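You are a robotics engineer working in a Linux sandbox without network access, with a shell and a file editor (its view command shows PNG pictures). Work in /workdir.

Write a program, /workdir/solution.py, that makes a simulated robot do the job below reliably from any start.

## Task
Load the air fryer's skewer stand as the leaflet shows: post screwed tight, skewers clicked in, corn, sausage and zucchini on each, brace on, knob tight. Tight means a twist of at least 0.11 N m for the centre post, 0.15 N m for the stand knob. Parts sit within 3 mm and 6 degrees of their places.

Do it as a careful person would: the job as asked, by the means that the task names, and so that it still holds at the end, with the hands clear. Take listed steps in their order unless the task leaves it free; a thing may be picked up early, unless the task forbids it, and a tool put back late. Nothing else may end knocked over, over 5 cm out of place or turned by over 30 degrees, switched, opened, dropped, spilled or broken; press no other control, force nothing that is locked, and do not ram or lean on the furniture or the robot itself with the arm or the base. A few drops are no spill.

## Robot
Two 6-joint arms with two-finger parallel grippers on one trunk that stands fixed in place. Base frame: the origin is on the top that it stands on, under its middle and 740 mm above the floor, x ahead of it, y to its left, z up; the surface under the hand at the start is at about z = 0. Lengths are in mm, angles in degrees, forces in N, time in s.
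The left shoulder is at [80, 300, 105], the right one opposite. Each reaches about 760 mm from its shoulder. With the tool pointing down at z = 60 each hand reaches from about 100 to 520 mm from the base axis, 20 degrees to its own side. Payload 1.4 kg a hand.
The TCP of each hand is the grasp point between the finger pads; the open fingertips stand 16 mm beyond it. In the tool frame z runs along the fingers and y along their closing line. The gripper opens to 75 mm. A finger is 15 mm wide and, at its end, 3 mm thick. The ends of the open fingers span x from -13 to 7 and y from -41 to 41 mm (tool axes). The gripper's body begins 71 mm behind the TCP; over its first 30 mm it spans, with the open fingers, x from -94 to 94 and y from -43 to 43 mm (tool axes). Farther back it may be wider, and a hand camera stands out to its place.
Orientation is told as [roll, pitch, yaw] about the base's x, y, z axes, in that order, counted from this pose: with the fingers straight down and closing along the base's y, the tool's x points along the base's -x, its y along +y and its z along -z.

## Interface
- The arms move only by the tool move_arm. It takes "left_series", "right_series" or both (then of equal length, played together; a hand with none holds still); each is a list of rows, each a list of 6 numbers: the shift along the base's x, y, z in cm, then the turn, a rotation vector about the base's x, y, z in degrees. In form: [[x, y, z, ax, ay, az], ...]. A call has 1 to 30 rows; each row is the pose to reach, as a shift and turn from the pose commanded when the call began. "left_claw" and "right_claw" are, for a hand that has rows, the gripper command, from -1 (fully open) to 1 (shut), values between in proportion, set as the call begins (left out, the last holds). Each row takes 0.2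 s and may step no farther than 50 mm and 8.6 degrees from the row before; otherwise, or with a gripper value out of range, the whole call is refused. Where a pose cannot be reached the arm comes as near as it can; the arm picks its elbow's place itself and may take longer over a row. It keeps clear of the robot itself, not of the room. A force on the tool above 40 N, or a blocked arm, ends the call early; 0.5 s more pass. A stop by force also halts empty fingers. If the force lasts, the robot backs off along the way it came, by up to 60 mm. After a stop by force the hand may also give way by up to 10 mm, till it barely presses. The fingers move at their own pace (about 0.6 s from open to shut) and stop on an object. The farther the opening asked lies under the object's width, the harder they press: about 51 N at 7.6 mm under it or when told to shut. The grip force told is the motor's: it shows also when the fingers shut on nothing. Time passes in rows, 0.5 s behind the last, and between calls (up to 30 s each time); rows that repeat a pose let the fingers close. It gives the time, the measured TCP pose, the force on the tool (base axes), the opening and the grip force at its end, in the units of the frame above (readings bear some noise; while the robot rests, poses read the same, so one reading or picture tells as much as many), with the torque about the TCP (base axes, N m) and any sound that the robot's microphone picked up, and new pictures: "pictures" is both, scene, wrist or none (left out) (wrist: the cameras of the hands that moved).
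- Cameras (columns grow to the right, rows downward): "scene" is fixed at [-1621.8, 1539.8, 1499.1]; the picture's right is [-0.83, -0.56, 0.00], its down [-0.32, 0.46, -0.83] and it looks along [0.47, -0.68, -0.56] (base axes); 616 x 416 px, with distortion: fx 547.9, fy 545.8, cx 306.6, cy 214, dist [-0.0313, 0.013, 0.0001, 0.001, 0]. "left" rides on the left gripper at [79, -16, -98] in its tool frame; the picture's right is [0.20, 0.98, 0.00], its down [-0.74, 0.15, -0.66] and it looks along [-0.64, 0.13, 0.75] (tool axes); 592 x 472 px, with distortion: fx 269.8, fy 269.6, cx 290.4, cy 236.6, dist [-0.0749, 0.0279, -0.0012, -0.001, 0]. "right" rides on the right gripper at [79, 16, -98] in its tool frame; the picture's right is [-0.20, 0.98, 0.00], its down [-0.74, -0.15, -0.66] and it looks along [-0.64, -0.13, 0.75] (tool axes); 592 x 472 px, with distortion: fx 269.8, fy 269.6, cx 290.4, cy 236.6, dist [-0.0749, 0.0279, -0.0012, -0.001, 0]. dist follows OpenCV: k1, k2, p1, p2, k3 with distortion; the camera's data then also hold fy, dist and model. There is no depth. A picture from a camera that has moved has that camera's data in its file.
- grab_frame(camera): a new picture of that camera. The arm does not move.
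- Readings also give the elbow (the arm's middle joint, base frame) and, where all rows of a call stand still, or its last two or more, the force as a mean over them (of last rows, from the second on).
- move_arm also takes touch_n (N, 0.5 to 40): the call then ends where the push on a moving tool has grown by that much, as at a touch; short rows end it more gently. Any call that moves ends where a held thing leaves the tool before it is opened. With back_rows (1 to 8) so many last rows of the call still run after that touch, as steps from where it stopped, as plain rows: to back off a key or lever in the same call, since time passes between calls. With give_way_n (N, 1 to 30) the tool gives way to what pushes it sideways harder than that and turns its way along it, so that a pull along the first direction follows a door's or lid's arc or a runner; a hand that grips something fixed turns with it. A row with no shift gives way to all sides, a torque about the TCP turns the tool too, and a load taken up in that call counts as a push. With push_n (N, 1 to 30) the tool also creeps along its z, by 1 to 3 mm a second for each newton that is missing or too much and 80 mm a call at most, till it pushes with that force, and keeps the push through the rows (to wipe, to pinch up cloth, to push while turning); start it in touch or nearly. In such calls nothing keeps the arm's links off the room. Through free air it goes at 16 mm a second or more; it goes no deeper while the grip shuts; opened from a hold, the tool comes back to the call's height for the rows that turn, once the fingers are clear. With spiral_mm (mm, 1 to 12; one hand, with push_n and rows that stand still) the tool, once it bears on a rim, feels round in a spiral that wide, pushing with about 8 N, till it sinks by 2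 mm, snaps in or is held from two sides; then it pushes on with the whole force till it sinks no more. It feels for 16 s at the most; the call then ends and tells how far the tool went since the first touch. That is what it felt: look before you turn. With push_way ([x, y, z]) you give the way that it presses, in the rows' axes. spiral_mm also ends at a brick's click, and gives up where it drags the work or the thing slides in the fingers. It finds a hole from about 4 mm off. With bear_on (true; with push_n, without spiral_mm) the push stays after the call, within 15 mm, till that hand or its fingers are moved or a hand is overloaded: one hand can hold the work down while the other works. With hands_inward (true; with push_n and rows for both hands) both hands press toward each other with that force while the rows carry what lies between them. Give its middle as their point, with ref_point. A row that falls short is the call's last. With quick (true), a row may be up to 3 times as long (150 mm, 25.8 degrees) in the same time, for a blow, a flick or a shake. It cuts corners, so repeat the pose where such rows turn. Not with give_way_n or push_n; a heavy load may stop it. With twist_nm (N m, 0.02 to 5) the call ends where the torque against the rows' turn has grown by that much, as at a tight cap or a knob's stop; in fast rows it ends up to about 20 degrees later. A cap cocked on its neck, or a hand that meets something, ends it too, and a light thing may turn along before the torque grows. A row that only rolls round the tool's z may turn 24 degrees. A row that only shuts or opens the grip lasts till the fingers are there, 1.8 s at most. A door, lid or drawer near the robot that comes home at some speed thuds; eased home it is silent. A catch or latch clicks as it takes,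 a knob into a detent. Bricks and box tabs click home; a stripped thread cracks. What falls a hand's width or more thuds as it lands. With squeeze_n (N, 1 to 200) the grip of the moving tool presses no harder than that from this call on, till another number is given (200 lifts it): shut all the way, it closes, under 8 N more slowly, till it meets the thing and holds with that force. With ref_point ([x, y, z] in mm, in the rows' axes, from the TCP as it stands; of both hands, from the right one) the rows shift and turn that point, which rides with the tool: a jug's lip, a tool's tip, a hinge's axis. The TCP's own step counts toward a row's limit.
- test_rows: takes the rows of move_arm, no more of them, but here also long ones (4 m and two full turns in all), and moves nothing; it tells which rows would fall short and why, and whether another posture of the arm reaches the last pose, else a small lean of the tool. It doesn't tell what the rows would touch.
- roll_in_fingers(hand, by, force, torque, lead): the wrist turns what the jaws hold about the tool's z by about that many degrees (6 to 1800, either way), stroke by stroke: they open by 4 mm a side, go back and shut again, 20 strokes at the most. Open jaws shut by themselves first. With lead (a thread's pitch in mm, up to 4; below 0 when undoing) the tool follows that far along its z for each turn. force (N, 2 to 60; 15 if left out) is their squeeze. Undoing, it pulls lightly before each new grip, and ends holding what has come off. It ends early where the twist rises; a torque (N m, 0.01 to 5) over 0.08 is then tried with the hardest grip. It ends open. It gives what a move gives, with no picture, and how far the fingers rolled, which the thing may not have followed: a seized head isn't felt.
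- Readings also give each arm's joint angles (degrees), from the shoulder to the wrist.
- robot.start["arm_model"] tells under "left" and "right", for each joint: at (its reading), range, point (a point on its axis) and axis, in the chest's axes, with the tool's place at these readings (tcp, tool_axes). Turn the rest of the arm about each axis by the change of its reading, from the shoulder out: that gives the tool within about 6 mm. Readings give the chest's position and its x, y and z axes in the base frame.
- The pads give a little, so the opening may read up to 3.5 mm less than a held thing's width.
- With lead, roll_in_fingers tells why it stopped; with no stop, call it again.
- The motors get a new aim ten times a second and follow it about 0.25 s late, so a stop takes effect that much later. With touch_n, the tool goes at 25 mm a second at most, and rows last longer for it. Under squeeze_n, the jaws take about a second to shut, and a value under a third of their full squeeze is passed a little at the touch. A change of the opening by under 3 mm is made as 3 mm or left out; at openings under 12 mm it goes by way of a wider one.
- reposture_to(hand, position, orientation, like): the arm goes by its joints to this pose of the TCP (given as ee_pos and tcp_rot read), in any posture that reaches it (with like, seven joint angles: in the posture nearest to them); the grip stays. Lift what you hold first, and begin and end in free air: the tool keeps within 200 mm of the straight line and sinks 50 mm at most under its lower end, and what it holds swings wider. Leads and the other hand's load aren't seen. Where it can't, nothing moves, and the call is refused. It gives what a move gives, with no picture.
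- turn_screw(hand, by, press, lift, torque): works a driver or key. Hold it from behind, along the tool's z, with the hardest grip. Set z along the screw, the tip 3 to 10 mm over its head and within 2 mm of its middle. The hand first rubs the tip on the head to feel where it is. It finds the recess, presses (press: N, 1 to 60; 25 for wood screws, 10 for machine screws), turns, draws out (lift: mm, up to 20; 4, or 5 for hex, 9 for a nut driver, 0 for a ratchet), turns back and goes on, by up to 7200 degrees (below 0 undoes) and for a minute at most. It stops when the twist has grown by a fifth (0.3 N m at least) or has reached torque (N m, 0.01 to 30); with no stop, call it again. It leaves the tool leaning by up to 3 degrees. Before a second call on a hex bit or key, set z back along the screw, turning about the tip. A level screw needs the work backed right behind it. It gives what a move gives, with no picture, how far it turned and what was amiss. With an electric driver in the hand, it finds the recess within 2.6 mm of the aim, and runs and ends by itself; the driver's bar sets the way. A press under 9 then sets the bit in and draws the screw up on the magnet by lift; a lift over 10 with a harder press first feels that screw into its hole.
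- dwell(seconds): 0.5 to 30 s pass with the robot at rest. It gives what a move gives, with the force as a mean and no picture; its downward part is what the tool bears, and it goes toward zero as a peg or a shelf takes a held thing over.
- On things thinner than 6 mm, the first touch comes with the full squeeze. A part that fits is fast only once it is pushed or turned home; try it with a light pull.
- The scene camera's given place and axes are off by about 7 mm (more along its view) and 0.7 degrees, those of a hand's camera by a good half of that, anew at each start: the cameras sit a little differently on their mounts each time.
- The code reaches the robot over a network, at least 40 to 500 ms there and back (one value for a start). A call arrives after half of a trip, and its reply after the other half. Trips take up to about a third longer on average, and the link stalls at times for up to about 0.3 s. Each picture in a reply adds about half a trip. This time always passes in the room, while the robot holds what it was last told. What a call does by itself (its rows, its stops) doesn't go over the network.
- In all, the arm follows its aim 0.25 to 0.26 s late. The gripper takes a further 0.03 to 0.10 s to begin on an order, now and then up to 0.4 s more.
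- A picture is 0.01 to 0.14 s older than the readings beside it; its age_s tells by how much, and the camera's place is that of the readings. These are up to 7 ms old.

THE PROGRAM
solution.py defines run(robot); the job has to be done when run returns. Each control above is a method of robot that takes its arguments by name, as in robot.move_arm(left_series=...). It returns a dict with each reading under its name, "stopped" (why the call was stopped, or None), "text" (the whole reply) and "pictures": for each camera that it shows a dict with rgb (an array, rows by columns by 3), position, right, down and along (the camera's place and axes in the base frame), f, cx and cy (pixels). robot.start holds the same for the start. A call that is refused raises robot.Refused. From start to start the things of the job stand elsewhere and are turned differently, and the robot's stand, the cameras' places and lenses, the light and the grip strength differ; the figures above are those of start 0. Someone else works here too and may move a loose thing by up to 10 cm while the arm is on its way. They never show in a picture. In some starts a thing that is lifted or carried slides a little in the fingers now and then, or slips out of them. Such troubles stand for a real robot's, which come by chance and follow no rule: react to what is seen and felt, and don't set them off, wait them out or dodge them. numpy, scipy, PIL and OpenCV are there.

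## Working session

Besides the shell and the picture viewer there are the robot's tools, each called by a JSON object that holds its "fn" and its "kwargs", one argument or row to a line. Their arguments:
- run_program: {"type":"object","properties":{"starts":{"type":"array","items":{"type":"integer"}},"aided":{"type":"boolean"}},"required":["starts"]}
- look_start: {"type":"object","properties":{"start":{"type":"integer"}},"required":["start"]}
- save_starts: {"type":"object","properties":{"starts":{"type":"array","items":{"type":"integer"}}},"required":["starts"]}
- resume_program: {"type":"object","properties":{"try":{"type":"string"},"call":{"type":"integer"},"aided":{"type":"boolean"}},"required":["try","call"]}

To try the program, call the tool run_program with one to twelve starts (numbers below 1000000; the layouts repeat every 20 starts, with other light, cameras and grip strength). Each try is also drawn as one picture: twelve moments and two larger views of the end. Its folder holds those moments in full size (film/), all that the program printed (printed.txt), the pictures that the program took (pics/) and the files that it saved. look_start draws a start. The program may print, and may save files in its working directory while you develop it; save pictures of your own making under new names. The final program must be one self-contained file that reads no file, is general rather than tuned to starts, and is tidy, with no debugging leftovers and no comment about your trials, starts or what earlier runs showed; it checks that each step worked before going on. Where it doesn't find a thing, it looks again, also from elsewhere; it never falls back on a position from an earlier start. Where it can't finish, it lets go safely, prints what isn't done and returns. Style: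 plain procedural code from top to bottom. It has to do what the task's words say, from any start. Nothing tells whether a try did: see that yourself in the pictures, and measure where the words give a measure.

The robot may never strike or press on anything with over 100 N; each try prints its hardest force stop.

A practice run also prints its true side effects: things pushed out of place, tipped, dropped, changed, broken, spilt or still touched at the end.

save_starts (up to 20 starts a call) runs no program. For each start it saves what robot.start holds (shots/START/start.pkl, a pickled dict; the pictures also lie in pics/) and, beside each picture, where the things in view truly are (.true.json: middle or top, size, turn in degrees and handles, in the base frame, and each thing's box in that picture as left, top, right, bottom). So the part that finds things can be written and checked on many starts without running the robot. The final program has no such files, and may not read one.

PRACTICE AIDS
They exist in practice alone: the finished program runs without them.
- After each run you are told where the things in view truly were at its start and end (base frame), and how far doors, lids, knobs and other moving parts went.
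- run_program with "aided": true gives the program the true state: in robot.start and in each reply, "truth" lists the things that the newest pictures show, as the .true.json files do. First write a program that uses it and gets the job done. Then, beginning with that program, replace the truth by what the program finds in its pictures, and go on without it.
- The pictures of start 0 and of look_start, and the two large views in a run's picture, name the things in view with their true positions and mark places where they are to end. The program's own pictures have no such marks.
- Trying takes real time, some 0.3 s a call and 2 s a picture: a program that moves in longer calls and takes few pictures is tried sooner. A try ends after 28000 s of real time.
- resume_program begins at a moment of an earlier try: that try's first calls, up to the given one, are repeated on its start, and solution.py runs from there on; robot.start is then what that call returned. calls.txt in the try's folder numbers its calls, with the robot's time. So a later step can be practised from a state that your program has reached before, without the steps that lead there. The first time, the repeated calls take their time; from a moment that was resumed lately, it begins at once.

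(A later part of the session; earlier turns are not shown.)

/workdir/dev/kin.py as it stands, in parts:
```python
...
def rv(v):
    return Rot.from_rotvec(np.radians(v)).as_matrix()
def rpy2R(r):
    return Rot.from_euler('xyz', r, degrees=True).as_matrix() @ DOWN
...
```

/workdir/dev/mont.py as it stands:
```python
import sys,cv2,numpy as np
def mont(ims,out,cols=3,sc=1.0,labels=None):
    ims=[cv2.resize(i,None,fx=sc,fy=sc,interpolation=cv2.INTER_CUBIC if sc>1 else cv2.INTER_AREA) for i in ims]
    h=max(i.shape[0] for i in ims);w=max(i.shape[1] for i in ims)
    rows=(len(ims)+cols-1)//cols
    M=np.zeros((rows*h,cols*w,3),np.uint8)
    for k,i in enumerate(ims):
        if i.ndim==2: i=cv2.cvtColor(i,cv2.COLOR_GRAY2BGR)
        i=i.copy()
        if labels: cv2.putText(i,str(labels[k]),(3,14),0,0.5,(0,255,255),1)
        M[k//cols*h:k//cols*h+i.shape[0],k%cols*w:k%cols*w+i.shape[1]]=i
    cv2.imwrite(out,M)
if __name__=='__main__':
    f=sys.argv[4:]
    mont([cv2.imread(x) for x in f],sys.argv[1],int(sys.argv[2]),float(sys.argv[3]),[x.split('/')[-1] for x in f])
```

View /workdir/pics/a.png

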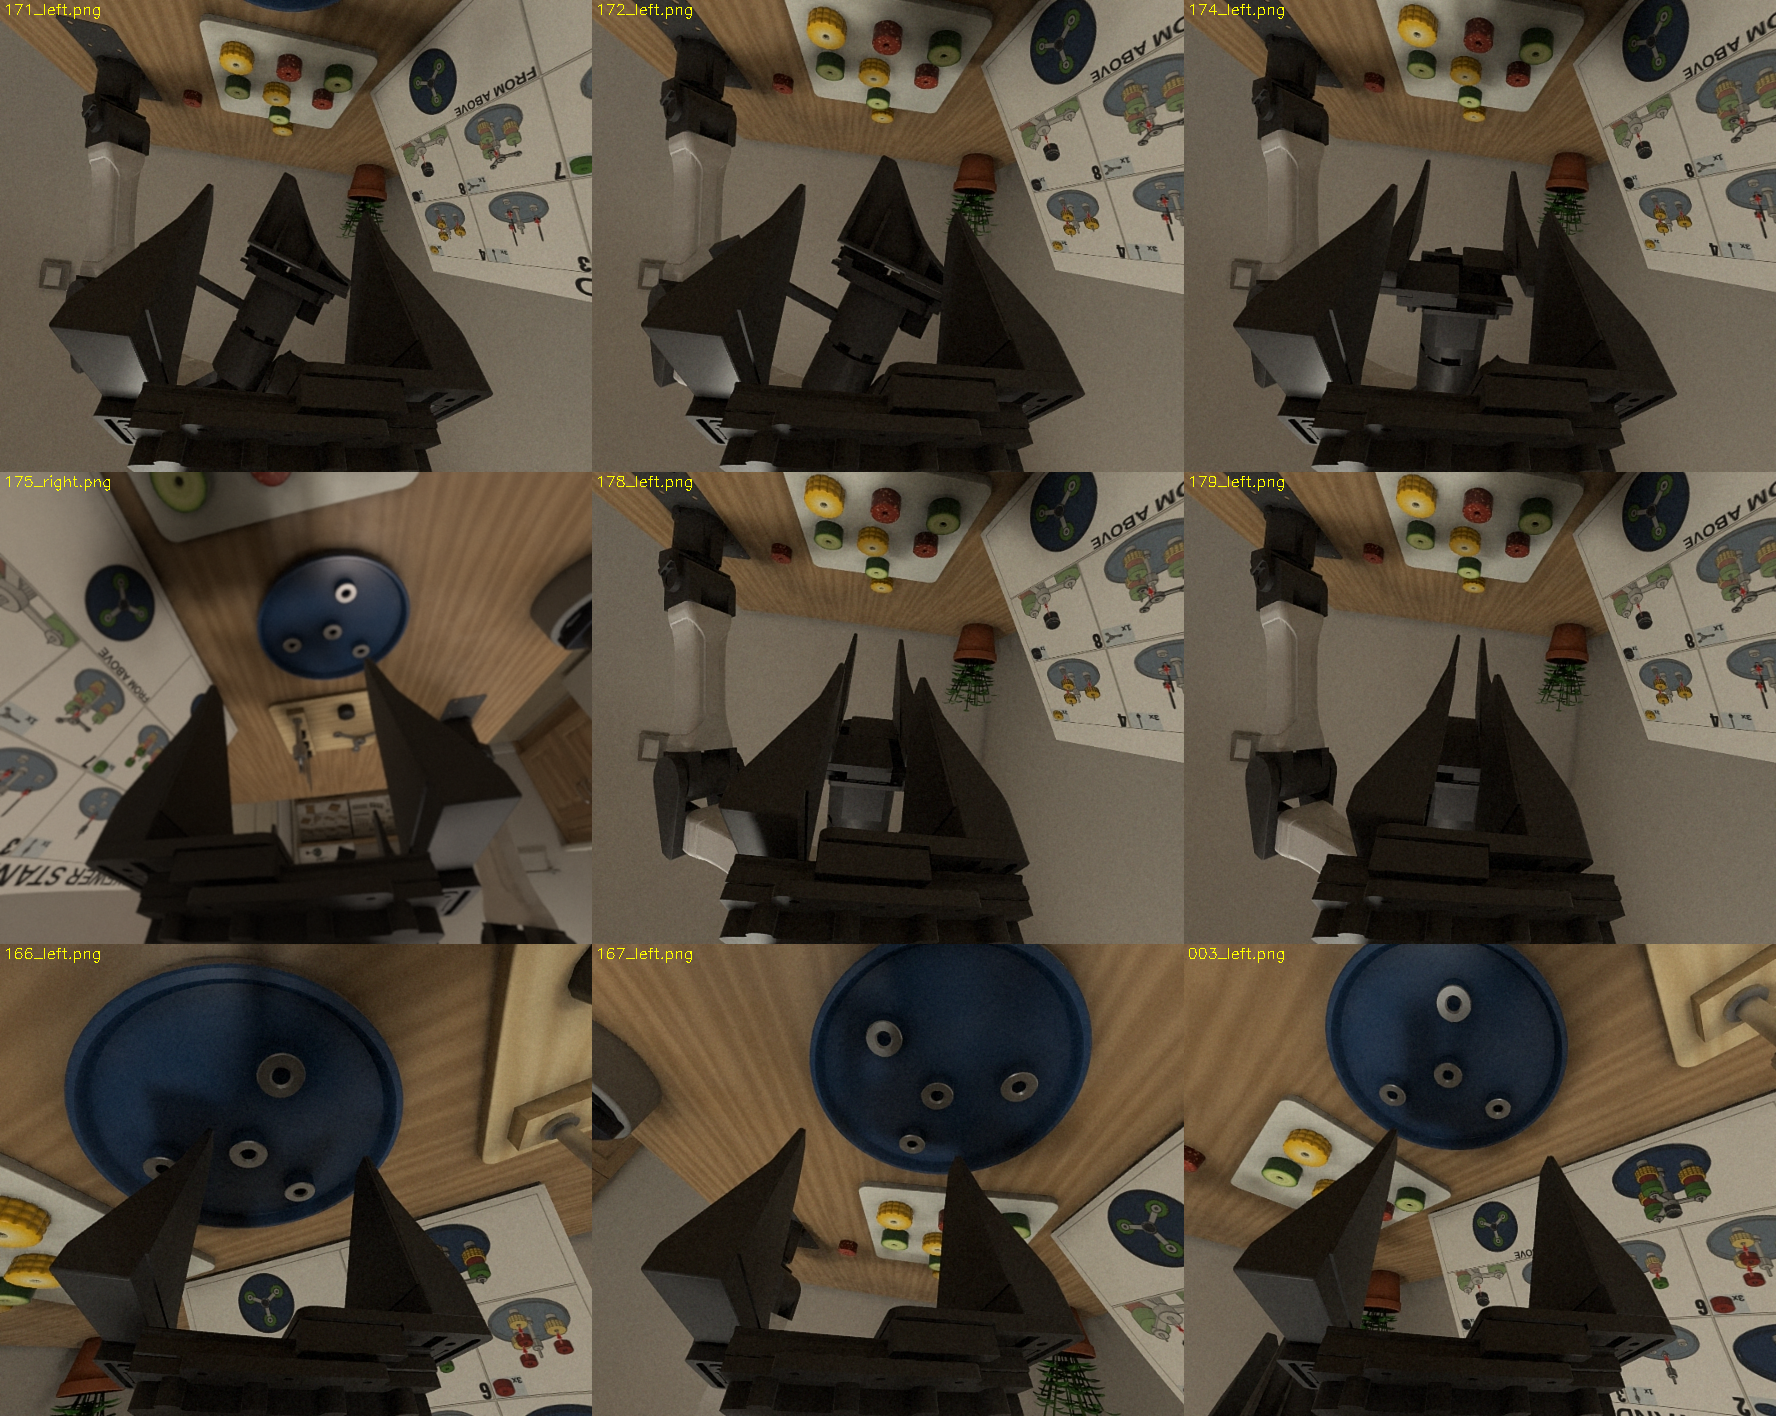

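```bash
cd /workdir; python3 -c "
import sys;sys.path.insert(0,'dev')
from mont import *
P='runs/003_start8/pics/'
g=lambda i:(255*(i/255.)**0.55).astype('uint8')
a=cv2.imread(P+'172_left.png');b=cv2.imread(P+'174_left.png');c=cv2.imread(P+'166_left.png');d=cv2.imread('runs/002_start8/pics/025_right.png')
mont([g(a[140:340,170:420]),g(b[140:340,150:400]),g(c[10:210,160:410]),g(d[100:300,342:592])],'pics/a.png',2,3.3)
"
```

```text
(no output)
```

View /workdir/pics/a.png

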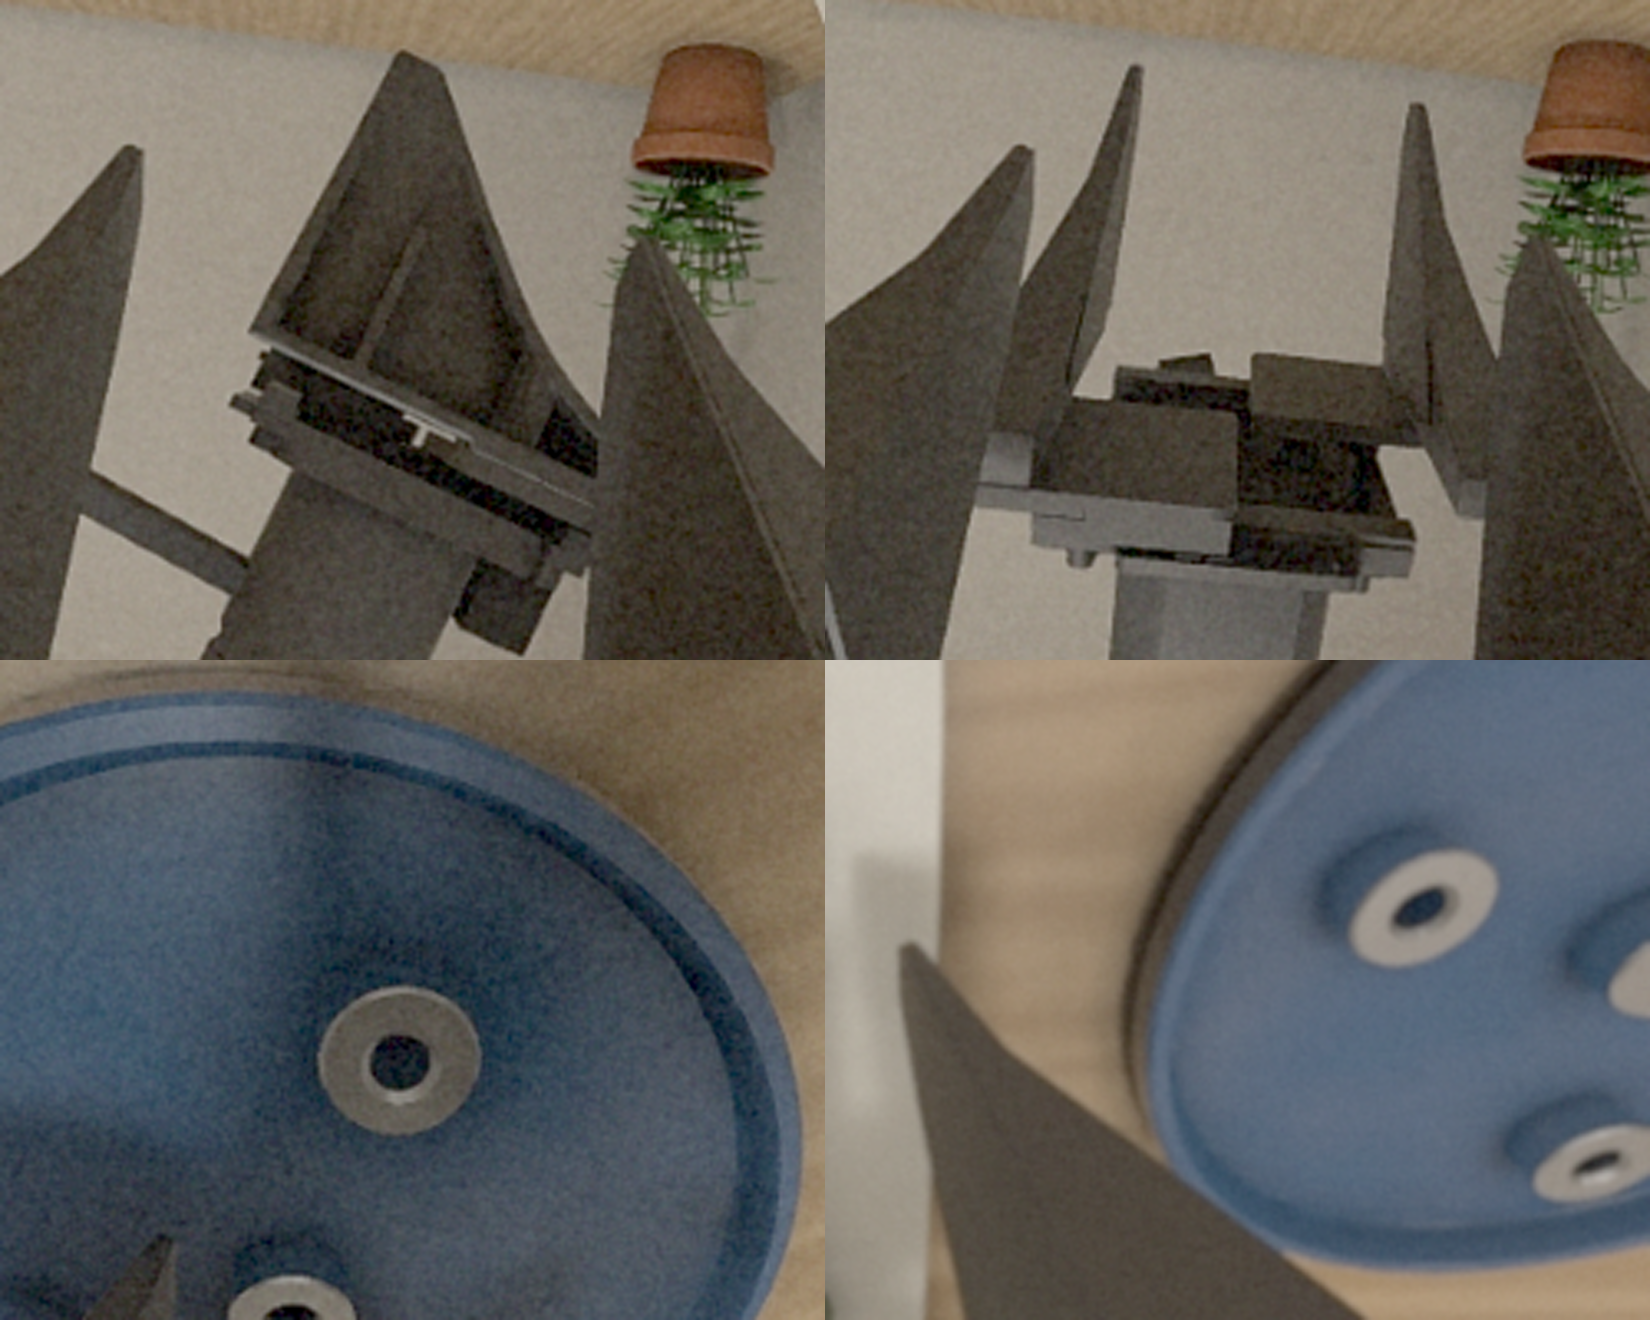

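```bash
cd /workdir/dev && cat > t3.py <<'EOF'
from kin import *
import pickle,cv2
from mont import mont
np.set_printoptions(linewidth=200,suppress=True,precision=2)
ims=[]
for side in ('left','right'):
  for st in range(20):
    d=pickle.load(open(f'../shots/{st}/start.pkl','rb'))
    P=d['pictures'][side]; Rt=rpy2R(d[side+'_tcp_rot']); pt=np.array(d[side+'_ee_pos'])
    Rc=Rt.T@np.array([P['right'],P['down'],P['along']]).T; pc=Rt.T@(P['position']-pt)
    g=cv2.GaussianBlur(P['rgb'].astype('f4'),(0,0),1).max(2)
    tips=[]
    for (x0,x1,y0,y1) in ([(195,230,165,230),(350,385,195,250)] if side=='left' else [(200,240,195,250),(355,395,165,230)]):
        w=g[y0:y1,x0:x1]; t=(np.percentile(w,5)+np.percentile(w,90))/2
        ys,xs=np.nonzero(w<t); k=ys<=ys.min()+2
        tips+= [xs[k].mean()+x0,ys.min()+y0]
    if st<8: print(side,st,pc,Rc[:,2],np.array(tips))
    if st<10: ims.append(P['rgb'][:,:,::-1])
mont(ims,'../pics/a.png',5,0.6)
EOF
python3 t3.py
```

```text
left 0 [ 78.23 -15.83 -97.83] [-0.64  0.13  0.75] [221.5 165.  367.2 213. ]
left 1 [ 78.75 -16.85 -97.83] [-0.64  0.13  0.75] [214.   165.   365.37 219.  ]
left 2 [ 78.19 -17.15 -97.63] [-0.64  0.13  0.75] [209.59 178.   368.8  208.  ]
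left 3 [ 79.1  -16.85 -97.69] [-0.64  0.13  0.75] [196.5  165.   362.11 218.  ]
left 4 [ 78.17 -15.89 -97.72] [-0.64  0.13  0.75] [208.5  190.   358.81 216.  ]
left 5 [ 78.18 -15.75 -97.61] [-0.64  0.13  0.75] [207.27 186.   352.21 214.  ]
left 6 [ 79.2  -16.42 -97.92] [-0.64  0.13  0.75] [207.41 182.   365.5  211.  ]
left 7 [ 78.62 -17.05 -97.69] [-0.64  0.13  0.75] [214.5 185.  373.8 213. ]
right 0 [ 79.14  16.39 -98.62] [-0.64 -0.13  0.75] [218.8 212.  374.2 186. ]
right 1 [ 77.96  16.33 -98.46] [-0.64 -0.13  0.75] [213.68 214.   361.07 189.  ]
right 2 [ 78.37  16.72 -98.67] [-0.64 -0.13  0.75] [235.26 200.   355.88 165.  ]
right 3 [ 78.15  16.12 -98.84] [-0.64 -0.13  0.75] [208.59 215.   361.14 183.  ]
right 4 [ 79.02  16.42 -98.59] [-0.64 -0.13  0.75] [233.84 198.   367.5  184.  ]
right 5 [ 78.98  16.62 -98.72] [-0.64 -0.13  0.75] [218.3 213.  370.5 186. ]
right 6 [ 78.96  15.72 -98.42] [-0.64 -0.13  0.75] [224.78 210.   366.31 165.  ]
right 7 [ 78.15  16.26 -98.75] [-0.64 -0.13  0.75] [201.36 208.   358.71 179.  ]
```

View /workdir/pics/a.png

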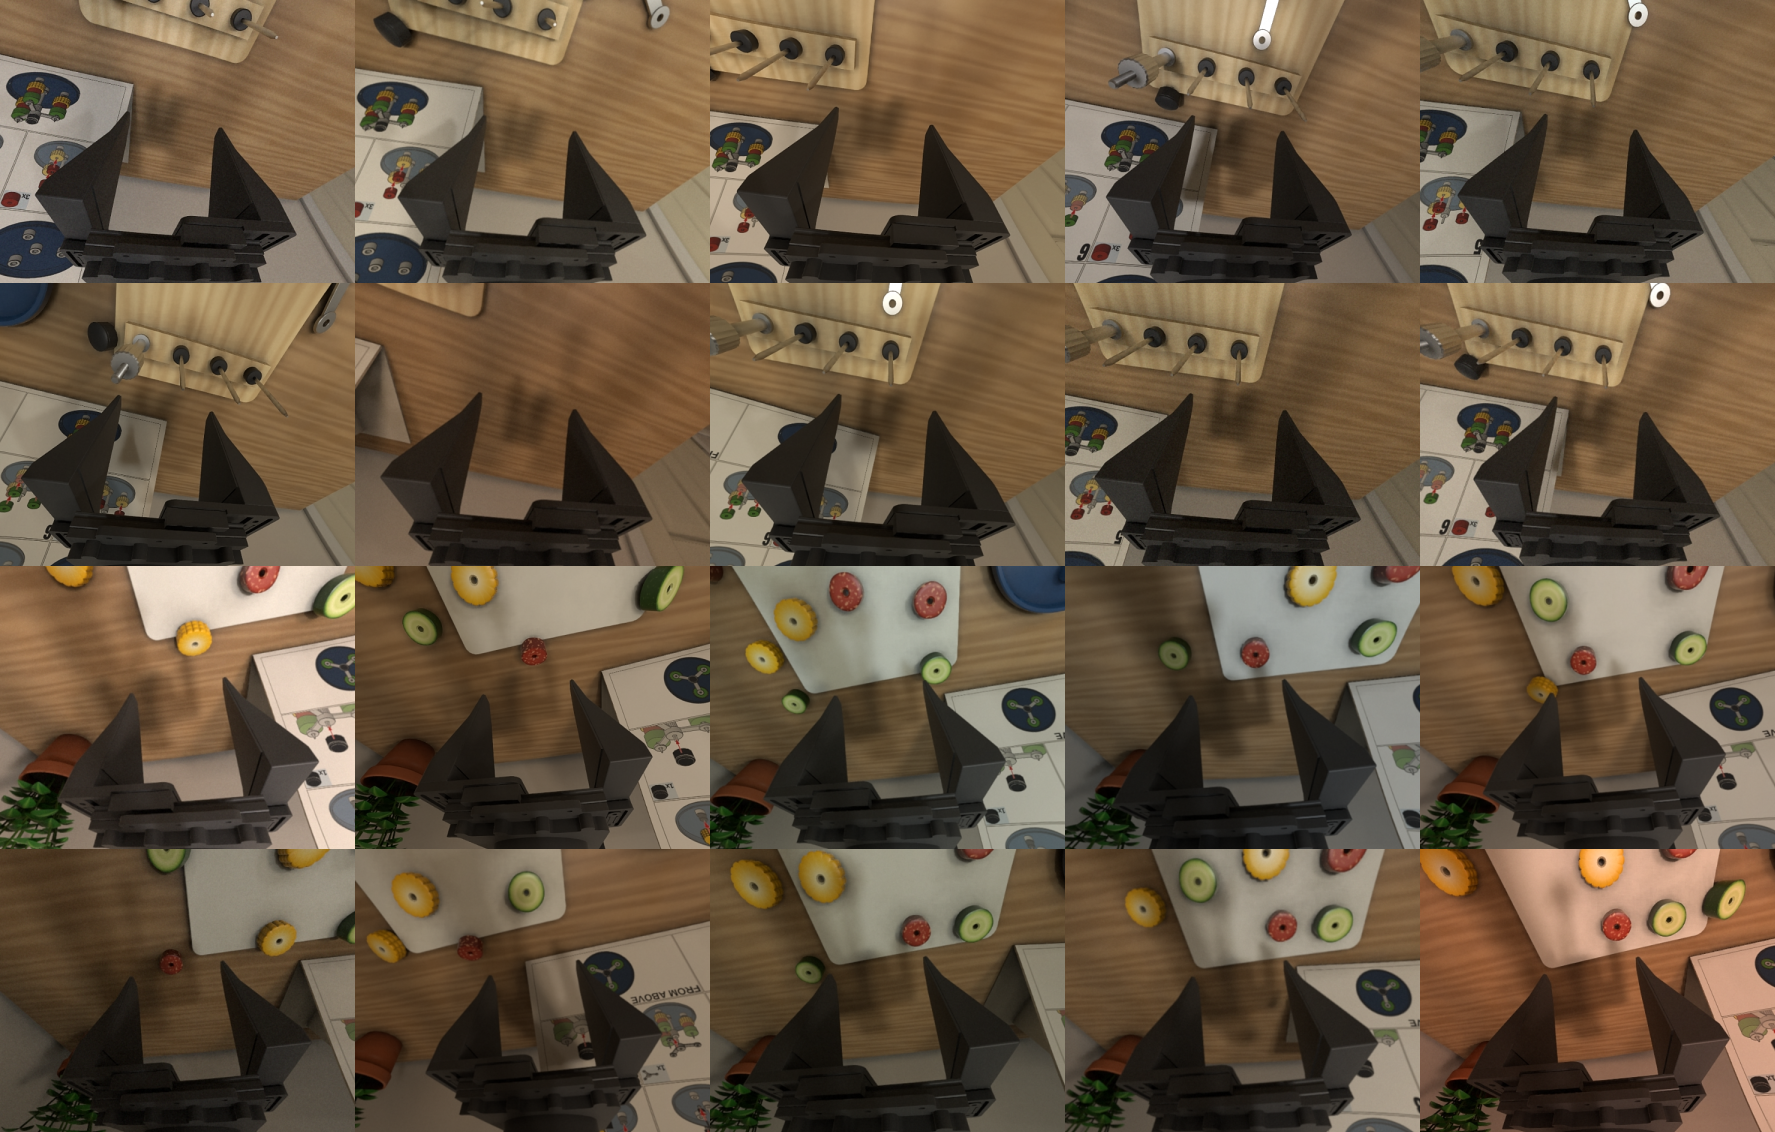

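```bash
cd /workdir/dev && cat > vis0.py <<'EOF'
from kin import *
import cv2,pickle
np.set_printoptions(linewidth=200,suppress=True,precision=2)
def proj(P,X):
    z=np.maximum(X[...,2],1.0);x=X[...,0]/z;y=X[...,1]/z;k1,k2,p1,p2,_=P['dist'];r=np.minimum(x*x+y*y,4);f=1+k1*r+k2*r*r
    return np.stack([P['f']*(x*f+2*p1*x*y+p2*(r+2*x*x))+P['cx'],P['fy']*(y*f+p1*(r+2*y*y)+2*p2*x*y)+P['cy']],-1)
def ray(P,uv):
    K=np.array([[P['f'],0,P['cx']],[0,P['fy'],P['cy']],[0,0,1]])
    u=cv2.undistortPoints(np.array(uv,float).reshape(-1,1,2),K,np.array(P['dist'],float)).reshape(-1,2)
    return np.c_[u,np.ones(len(u))]
def sample(F,uv):
    return cv2.remap(F,uv[...,0].astype('f4'),uv[...,1].astype('f4'),cv2.INTER_LINEAR,borderMode=cv2.BORDER_REPLICATE)
def campose(P): return np.array(P['position']),Rot.from_matrix(np.array([P['right'],P['down'],P['along']]).T).as_matrix()
def search(F,uv,n,w,pol,near=0.0):
    t=np.arange(-w-1,w+1.01,0.5)
    v=sample(F,uv[:,None]+t[None,:,None]*n[:,None])
    g=v[:,3:-1]-v[:,1:-3]+0.5*(v[:,4:]-v[:,:-4]); t=t[2:-2]
    if g.ndim==3: g=np.linalg.norm(g,axis=2)
    else: g=np.where(pol[:,None]==0,np.abs(g),g*pol[:,None])
    k=np.clip(np.argmax(g*(1-near*(t/w)**2),1),1,len(t)-2); i=np.arange(len(k))
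    a,b,c=g[i,k-1],g[i,k],g[i,k+1]
    ok=(b>=a)&(b>=c)
    return t[k]+0.25*np.clip((a-c)/np.minimum(a-2*b+c,-1e-6),-2,2),b*ok
def circ(c,r,n):
    a=np.arange(n)*2*np.pi/n; d=np.c_[np.cos(a),np.sin(a),0*a]
    return np.array(c)+r*d,d
EOF
cat > t4.py <<'EOF'
from vis0 import *
from mont import mont
from scipy.optimize import least_squares
G0=np.array([90,12,52,10,18,3.7,17.])
def dish(G):
    X=[];N=[];pol=[]
    a,b=circ([0,0,G[1]],G[0],120);X.append(a);N.append(b);pol+=[-1]*120
    for k in range(4):
        c=np.array([np.cos(np.radians(90+120*k)),np.sin(np.radians(90+120*k))])*G[2]*(k<3)
        a,b=circ([*c,G[4]],G[3],30);X.append(a);N.append(b);pol+=[1]*30
    X=np.vstack(X);N=np.vstack(N)
    return X,np.cross([0,0,1],N),np.array(pol)
def tocam(c,X): return (X-c[:3])@Rot.from_rotvec(c[3:]).as_matrix()
def feats(P):
    f=cv2.GaussianBlur(P['rgb'].astype('f4'),(0,0),0.9)
    return (f[...,2]-f[...,0])/(f[...,2]+f[...,0]+20)
def hand(side):
    m=np.zeros((472,592),np.uint8)
    cv2.fillPoly(m,[np.array([[212,172],[228,185],[200,370],[335,350],[345,215],[372,198],[470,315],[505,400],[450,472],[100,472],[35,325],[150,235]])],1)
    return m.astype('f4')
def meas(P,F,c,G,w):
    X,T,pol=dish(G); uv=proj(P,tocam(c,X)); t=proj(P,tocam(c,X+T*.1))-uv; t/=np.linalg.norm(t,axis=1)[:,None]
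    n=np.c_[-t[:,1],t[:,0]]
    d,s=search(F,uv,n,w,pol)
    ok=(s>0.05)&(sample(M,uv[None])[0]<.5)&(uv[:,0]>3)&(uv[:,0]<588)&(uv[:,1]>3)
    return uv+d[:,None]*n,n,ok
M=hand('left')
def coarse(P,F,c):
    g=np.arange(-140,140.)
    X=np.stack(list(np.meshgrid(g,g))+[np.full((280,280),16.)],-1)
    uv=proj(P,tocam(c,X)); top=sample(F,uv); val=(sample(M,uv)<.5)&(uv[...,0]>0)&(uv[...,0]<591)&(uv[...,1]>0)
    top=np.clip((top-0.05)/0.15,-1,1)*val
    g=np.arange(-100,101.);xx,yy=np.meshgrid(g,g);T=np.where(np.hypot(xx,yy)<90,.3,-1.)*(np.hypot(xx,yy)<100)*(np.hypot(xx,yy)>78)
    for k in range(4):
        cc=np.array([np.cos(np.radians(90+120*k)),np.sin(np.radians(90+120*k))])*52*(k<3)
        r=np.hypot(xx-cc[0],yy-cc[1]);T[r<14]=1;T[r<10]=-2
    m=cv2.matchTemplate(top.astype('f4'),T.astype('f4'),cv2.TM_CCORR);y,x=np.unravel_index(m.argmax(),m.shape)
    c=c.copy();c[0]-=x-40;c[1]-=y-40;return c
if __name__=='__main__':
  out={};ims=[]
  for st in (0,8):
    L=pickle.load(open(f'../runs/003_start{st}/log.pkl','rb'))
    d=pickle.load(open(f'../shots/{st}/start.pkl','rb'))
    import json
    t=[t for t in json.load(open(f'../shots/{st}/pics/000_scene.true.json'))['things'] if t['name']=='drip dish'][0]
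    D=np.r_[t['centre'][:2],0];RD=rv([0,0,t['yaw']])
    V=[]
    for name,k,r in L:
        if 'left' in r.get('pictures',{}) :
            P=r['pictures']['left'];p,R=campose(P)
            if 'left_ee_pos' not in r or r['left_ee_pos'][2]>170: continue
            c=np.r_[RD.T@(p-D),Rot.from_matrix(RD.T@R).as_rotvec()];F=feats(P);c0=c.copy()
            c=coarse(P,F,c)
            for w in (10,8,5,3,2):
                e,n,ok=meas(P,F,c,G0,w);X=dish(G0)[0]
                c=least_squares(lambda c:(((proj(P,tocam(c,X))-e)*n).sum(1))[ok],c,loss='cauchy',f_scale=w/4).x
            V.append([P,F,c,c0,r])
    G=G0.copy()
    for it in range(2):
        Ms=[meas(P,F,c,G,2.5) for P,F,c,c0,r in V]
        def res(x):
            g=G.copy();g[[1,2,3]]=x[:3];X=dish(g)[0]
            return np.concatenate([(((proj(v[0],tocam(x[3+6*i:9+6*i],X))-m[0])*m[1]).sum(1))[m[2]] for i,(v,m) in enumerate(zip(V,Ms))])
        s=least_squares(res,np.r_[G[1:4],np.concatenate([v[2] for v in V])],loss='cauchy',f_scale=.4,max_nfev=12,x_scale='jac')
        G[1:4]=s.x[:3]
        for i,v in enumerate(V): v[2]=s.x[3+6*i:9+6*i]
        print(st,G,np.median(np.abs(s.fun)))
    O=[]
    for P,F,c,c0,r in V:
        R=RD@Rot.from_rotvec(c[3:]).as_matrix();p=RD@c[:3]+D;p0,R0=campose(P)
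        print(np.array(r['left_joint angles']),p-p0,Rot.from_matrix(R@R0.T).as_rotvec(degrees=True))
        O.append((r['left_joint angles'],r['left_ee_pos'],r['left_tcp_rot'],p,R,p0,R0,r['left_wrist_force']))
        im=P['rgb'][:,:,::-1].copy()
        for u in proj(P,tocam(c,dish(G)[0])): cv2.circle(im,tuple(np.round(u).astype(int)),0,(0,255,255))
        ims.append(im[:300])
    out[st]=O
  pickle.dump(out,open('cal.pkl','wb'));mont(ims[::5][:12],'../pics/a.png',3)
EOF
time python3 t4.py
```

```text
0 [90.   14.21 52.11 11.05 18.    3.7  17.  ] 0.14354188076003704
0 [90.   15.13 52.04 11.52 18.    3.7  17.  ] 0.176189648901046
[46.6  1.9  0.  99.7 62.5 88.9 -2.8] [-15.48 -13.92  -2.08] [-2.74 -2.87  2.89]
[ 40.9   3.2   0.  117.6  40.2  87.6  11.2] [-11.74 -13.48  -0.88] [-2.29 -2.97  2.64]
[51.3 15.2  0.  86.2 71.2 92.  18.8] [-13.83 -14.34  -4.93] [-3.07 -3.    2.73]
[ 53.   13.    0.  103.4  55.4 112.4  59.4] [ -6.61 -13.98   1.03] [-3.87 -2.85  2.5 ]
[ 42.6  13.1   0.  103.5  56.6  75.  -38.7] [-16.62 -10.65  -1.43] [-1.54 -3.16  2.51]
[ 52.5   2.7   0.  102.1  64.2 102.   20.3] [-13.28 -15.53  -3.44] [-3.28 -2.97  2.7 ]
[ 52.1   2.6   0.  104.1  57.2  94.3  30.5] [-13.01 -14.63  -0.75] [-3.17 -2.65  2.48]
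[52.8 17.8  0.  93.9 65.  95.8  2.1] [-15.26 -13.53  -6.71] [-2.96 -2.97  3.  ]
[ 52.7  -3.8   0.  108.5  59.7  93.9  15.9] [-13.46 -14.91  -1.26] [-3.1  -2.71  2.89]
[ 53.3  18.8   0.   94.7  60.8  88.1 -62.6] [-20.99  -7.6   -0.96] [-2.6  -3.29  2.82]
[ 51.4   0.9   0.  106.6  53.6  80.7 -24.3] [-17.15 -12.85  -0.67] [-2.44 -2.45  2.59]
[ 44.6  -2.6   0.  113.5  52.5  77.  -19.8] [-15.98 -12.47  -0.42] [-1.9  -2.95  2.55]
[ 47.3  14.1   0.  103.5  62.7  86.7 -49.4] [-19.21  -8.06  -2.92] [-2.18 -3.44  2.96]
[ 45.3  13.9   0.   99.6  66.8  89.2 -15.8] [-16.64 -12.21  -5.77] [-2.05 -3.5   2.49]
[ 50.9  12.    0.   98.4  70.9 104.4  73.8] [ -6.88 -12.99  -0.49] [-3.1  -3.47  2.77]
[ 52.3   1.1   0.  101.6  70.   91.7 -10.2] [-17.05 -13.58  -3.9 ] [-2.67 -2.99  3.19]
[39.2  6.1  0.  99.7 67.3 87.3 56.4] [ -8.84 -10.68  -0.56] [-2.09 -3.47  2.57]
[ 54.1  13.    0.   91.9  70.2  92.2 -50.7] [-19.97  -8.06  -2.84] [-3.01 -2.92  3.03]
[ 43.8   8.4   0.  103.   65.7  88.7  40.7] [-11.09 -12.39  -3.68] [-2.05 -3.63  2.31]
[ 52.9  20.4   0.   95.7  60.8  84.2 -69.1] [-19.61  -5.14  -0.07] [-2.31 -3.27  3.13]
[ 53.4  24.3   0.   89.8  61.7 103.1  43.6] [-10.39 -13.04  -3.28] [-3.54 -3.    2.31]
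[ 55.8   3.2   0.  108.4  52.6  93.4 -17.4] [-17.63 -13.21  -2.72] [-3.25 -2.62  3.17]
[ 52.8   2.9   0.  112.6  49.7 104.8  60.7] [ -9.78 -14.29   2.92] [-3.64 -2.63  2.31]
[ 45.9   8.6   0.  104.3  56.9  96.3  45.2] [-10.37 -14.    -1.68] [-2.84 -3.52  2.74]
[ 53.6  17.3   0.   89.3  70.  104.7  76.7] [ -7.57 -12.72   1.6 ] [-3.57 -3.17  2.69]
[ 44.9  10.9   0.   95.4  73.4  83.5 -20.1] [-17.7  -12.72  -4.37] [-1.77 -3.63  2.72]
[ 44.5  11.6   0.   95.1  78.7  74.1 -85.5] [-17.3   -5.81   2.31] [-1.64 -3.74  2.58]
[ 57.4  15.1   0.  101.8  63.4 112.1  78.8] [ -7.02 -14.26   1.03] [-3.89 -3.1   2.68]
[ 51.7  12.2   0.  104.1  62.9  95.3   0.3] [-16.52 -13.1   -6.88] [-2.74 -3.34  2.57]
[ 58.    8.3   0.   94.3  71.  100.2  67.8] [-10.05 -14.59   0.17] [-3.46 -2.76  2.79]
[46.2 13.9  0.  86.3 78.5 96.4 57.4] [ -9.65 -13.57  -2.44] [-2.6  -3.86  2.87]
[ 54.6   7.8   0.  100.7  58.2 102.7  59.6] [ -9.69 -14.48   1.81] [-3.45 -2.67  2.56]
[ 53.3  10.1   0.  100.1  66.7  90.4 -13. ] [-18.2  -12.29  -5.41] [-2.7  -3.05  2.62]
[ 58.4 -10.2   0.  120.7  48.8 101.5  11. ] [-15.45 -15.94  -0.6 ] [-3.8  -2.    2.67]
[ 50.7  15.2   0.   99.8  59.9 100.   76.4] [ -8.38 -12.02   1.55] [-3.21 -3.33  2.42]
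[ 51.1  12.1   0.  106.5  54.7  99.6  14.6] [-13.18 -14.38  -5.42] [-3.05 -3.17  2.99]
[ 47.6   8.6   0.   99.6  69.4  73.1 -54.9] [-18.92  -9.83  -0.46] [-1.57 -3.13  2.69]
8 [90.   14.06 52.16 11.07 18.    3.7  17.  ] 0.16633622060388645
8 [90.   15.07 52.04 11.59 18.    3.7  17.  ] 0.20641531475607552
[50.7 16.6  0.  83.8 65.2 90.6  1.1] [ 3.55  0.46 -1.99] [ 0.77 -1.26 -2.45]
[ 46.4  15.5   0.  102.9  42.3  89.4  16.6] [ 3.58  3.55 -3.14] [ 1.2  -1.25 -2.84]
[54.  31.7  0.  62.2 78.7 92.3 21.4] [ 4.9   1.17 -4.59] [ 0.25 -1.12 -2.34]
[ 56.2  27.4   0.   84.7  61.4 112.7  62.6] [ 0.35  6.48 -4.03] [ 1.61 -0.08 -2.38]
[ 47.4  26.    0.   86.5  60.1  75.3 -34. ] [ 5.12 -2.81 -3.18] [ 0.22 -1.25 -2.15]
[ 56.1  17.9   0.   83.5  68.4 103.7  23.7] [ 3.67  1.95 -1.6 ] [ 1.33 -0.52 -2.38]
[55.3 16.6  0.  87.7 59.5 94.5 33.6] [ 1.92  3.11 -4.5 ] [ 1.17 -1.23 -2.71]
[55.8 32.5  0.  72.  71.9 96.2  4.9] [ 5.92  0.72 -2.76] [ 0.49 -0.5  -2.  ]
[56.4 10.7  0.  93.4 61.1 94.7 20. ] [ 4.94  2.5  -2.3 ] [ 1.12 -1.12 -2.53]
[ 55.9  33.3   0.   73.1  67.1  88.4 -60. ] [ 3.39 -6.85 -1.95] [ 0.24 -0.98 -2.56]
[ 54.8  14.6   0.   91.6  55.1  81.2 -21.2] [ 5.86 -2.89 -2.64] [ 0.51 -1.52 -2.54]
[ 49.4  10.    0.   99.9  52.6  78.5 -15. ] [ 5.16 -1.77 -2.45] [ 0.64 -1.73 -2.64]
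[ 51.2  28.1   0.   83.5  68.1  86.3 -46. ] [ 5.15 -3.83 -2.52] [-0.14 -0.86 -1.86]
[ 49.8  27.7   0.   81.3  71.2  89.5 -10.9] [ 5.28 -1.36 -3.38] [ 0.28 -0.42 -3.  ]
[ 54.5  26.5   0.   78.4  77.2 104.8  77.5] [-1.18  4.41 -3.93] [ 0.72  0.03 -2.63]
[55.9 16.4  0.  84.2 72.9 91.9 -6.8] [ 5.48 -1.47 -1.68] [ 0.66 -0.7  -2.09]
[44.9 19.   0.  83.1 70.2 88.3 62.3] [-3.92  4.13 -4.47] [ 0.69 -1.22 -2.91]
[ 57.   28.    0.   71.6  75.1  93.2 -48. ] [ 4.56 -5.38 -1.42] [ 0.46 -0.66 -2.04]
[48.7 21.4  0.  87.1 68.3 88.9 45.3] [-0.7   3.25 -4.61] [ 0.64 -1.02 -2.61]
[ 55.7  35.4   0.   72.6  68.2  84.4 -66.1] [ 4.63 -4.87 -2.17] [-0.11 -0.92 -1.98]
[ 55.7  38.7   0.   67.4  69.9 103.2  46. ] [ 2.36  5.46 -3.33] [ 0.63 -0.31 -2.48]
[ 58.6  18.    0.   91.3  55.5  93.9 -14.6] [ 7.21 -1.75 -1.9 ] [ 0.97 -1.05 -2.01]
[ 56.5  17.5   0.   95.3  53.9 105.9  64.3] [-1.52  4.92 -4.51] [ 1.4  -0.64 -2.74]
[50.2 21.6  0.  86.9 61.1 96.6 49.9] [-0.6   4.56 -4.91] [ 0.88 -1.27 -2.34]
[ 56.3  34.5   0.   64.4  79.  105.3  79.2] [-0.75  5.41 -3.3 ] [ 0.62 -0.33 -2.45]
[ 49.4  25.5   0.   76.4  78.5  83.  -15.6] [ 4.38 -2.44 -3.06] [ 0.07 -0.9  -2.28]
[ 48.4  25.6   0.   76.4  81.8  72.8 -81.5] [ 2.09 -9.12 -1.53] [-0.55 -1.19 -2.31]
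[ 59.4  29.6   0.   81.2  70.5 111.9  81.4] [-0.44  6.03 -3.5 ] [ 1.24  0.04 -2.35]
[55.4 26.4  0.  85.4 68.1 95.4  3.7] [ 4.58  0.02 -3.09] [ 0.48 -0.32 -2.38]
[ 60.2  23.9   0.   74.   75.9 100.8  69.9] [-0.43  4.19 -5.89] [ 1.21 -0.67 -2.44]
[50.2 29.1  0.  65.  84.9 95.9 61.7] [-2.26  3.1  -3.74] [ 0.47 -1.15 -2.33]
[ 57.3  23.    0.   81.8  62.9 103.9  62.2] [ 0.67  5.01 -4.6 ] [ 1.28 -0.58 -2.34]
[56.4 24.4  0.  80.2 72.  90.1 -9.9] [ 5.06 -1.9  -2.61] [ 0.31 -0.59 -2.43]
[ 60.7   4.9   0.  106.9  48.8 102.   13.1] [ 8.29 -3.09  1.9 ] [ 1.89  0.11 -1.38]
[ 54.4  29.6   0.   79.   66.8 100.7  80.2] [-3.42  5.   -4.94] [ 1.03 -0.58 -2.88]
[ 54.6  26.1   0.   88.8  59.  100.3  18. ] [ 4.61  2.77 -2.29] [ 0.97 -0.48 -2.19]
[ 51.8  22.2   0.   81.8  72.1  73.4 -50.2] [ 4.09 -6.59 -2.77] [-0.1  -1.27 -2.4 ]
real	0m28.314s
user	0m37.894s
sys	0m0.484s
```

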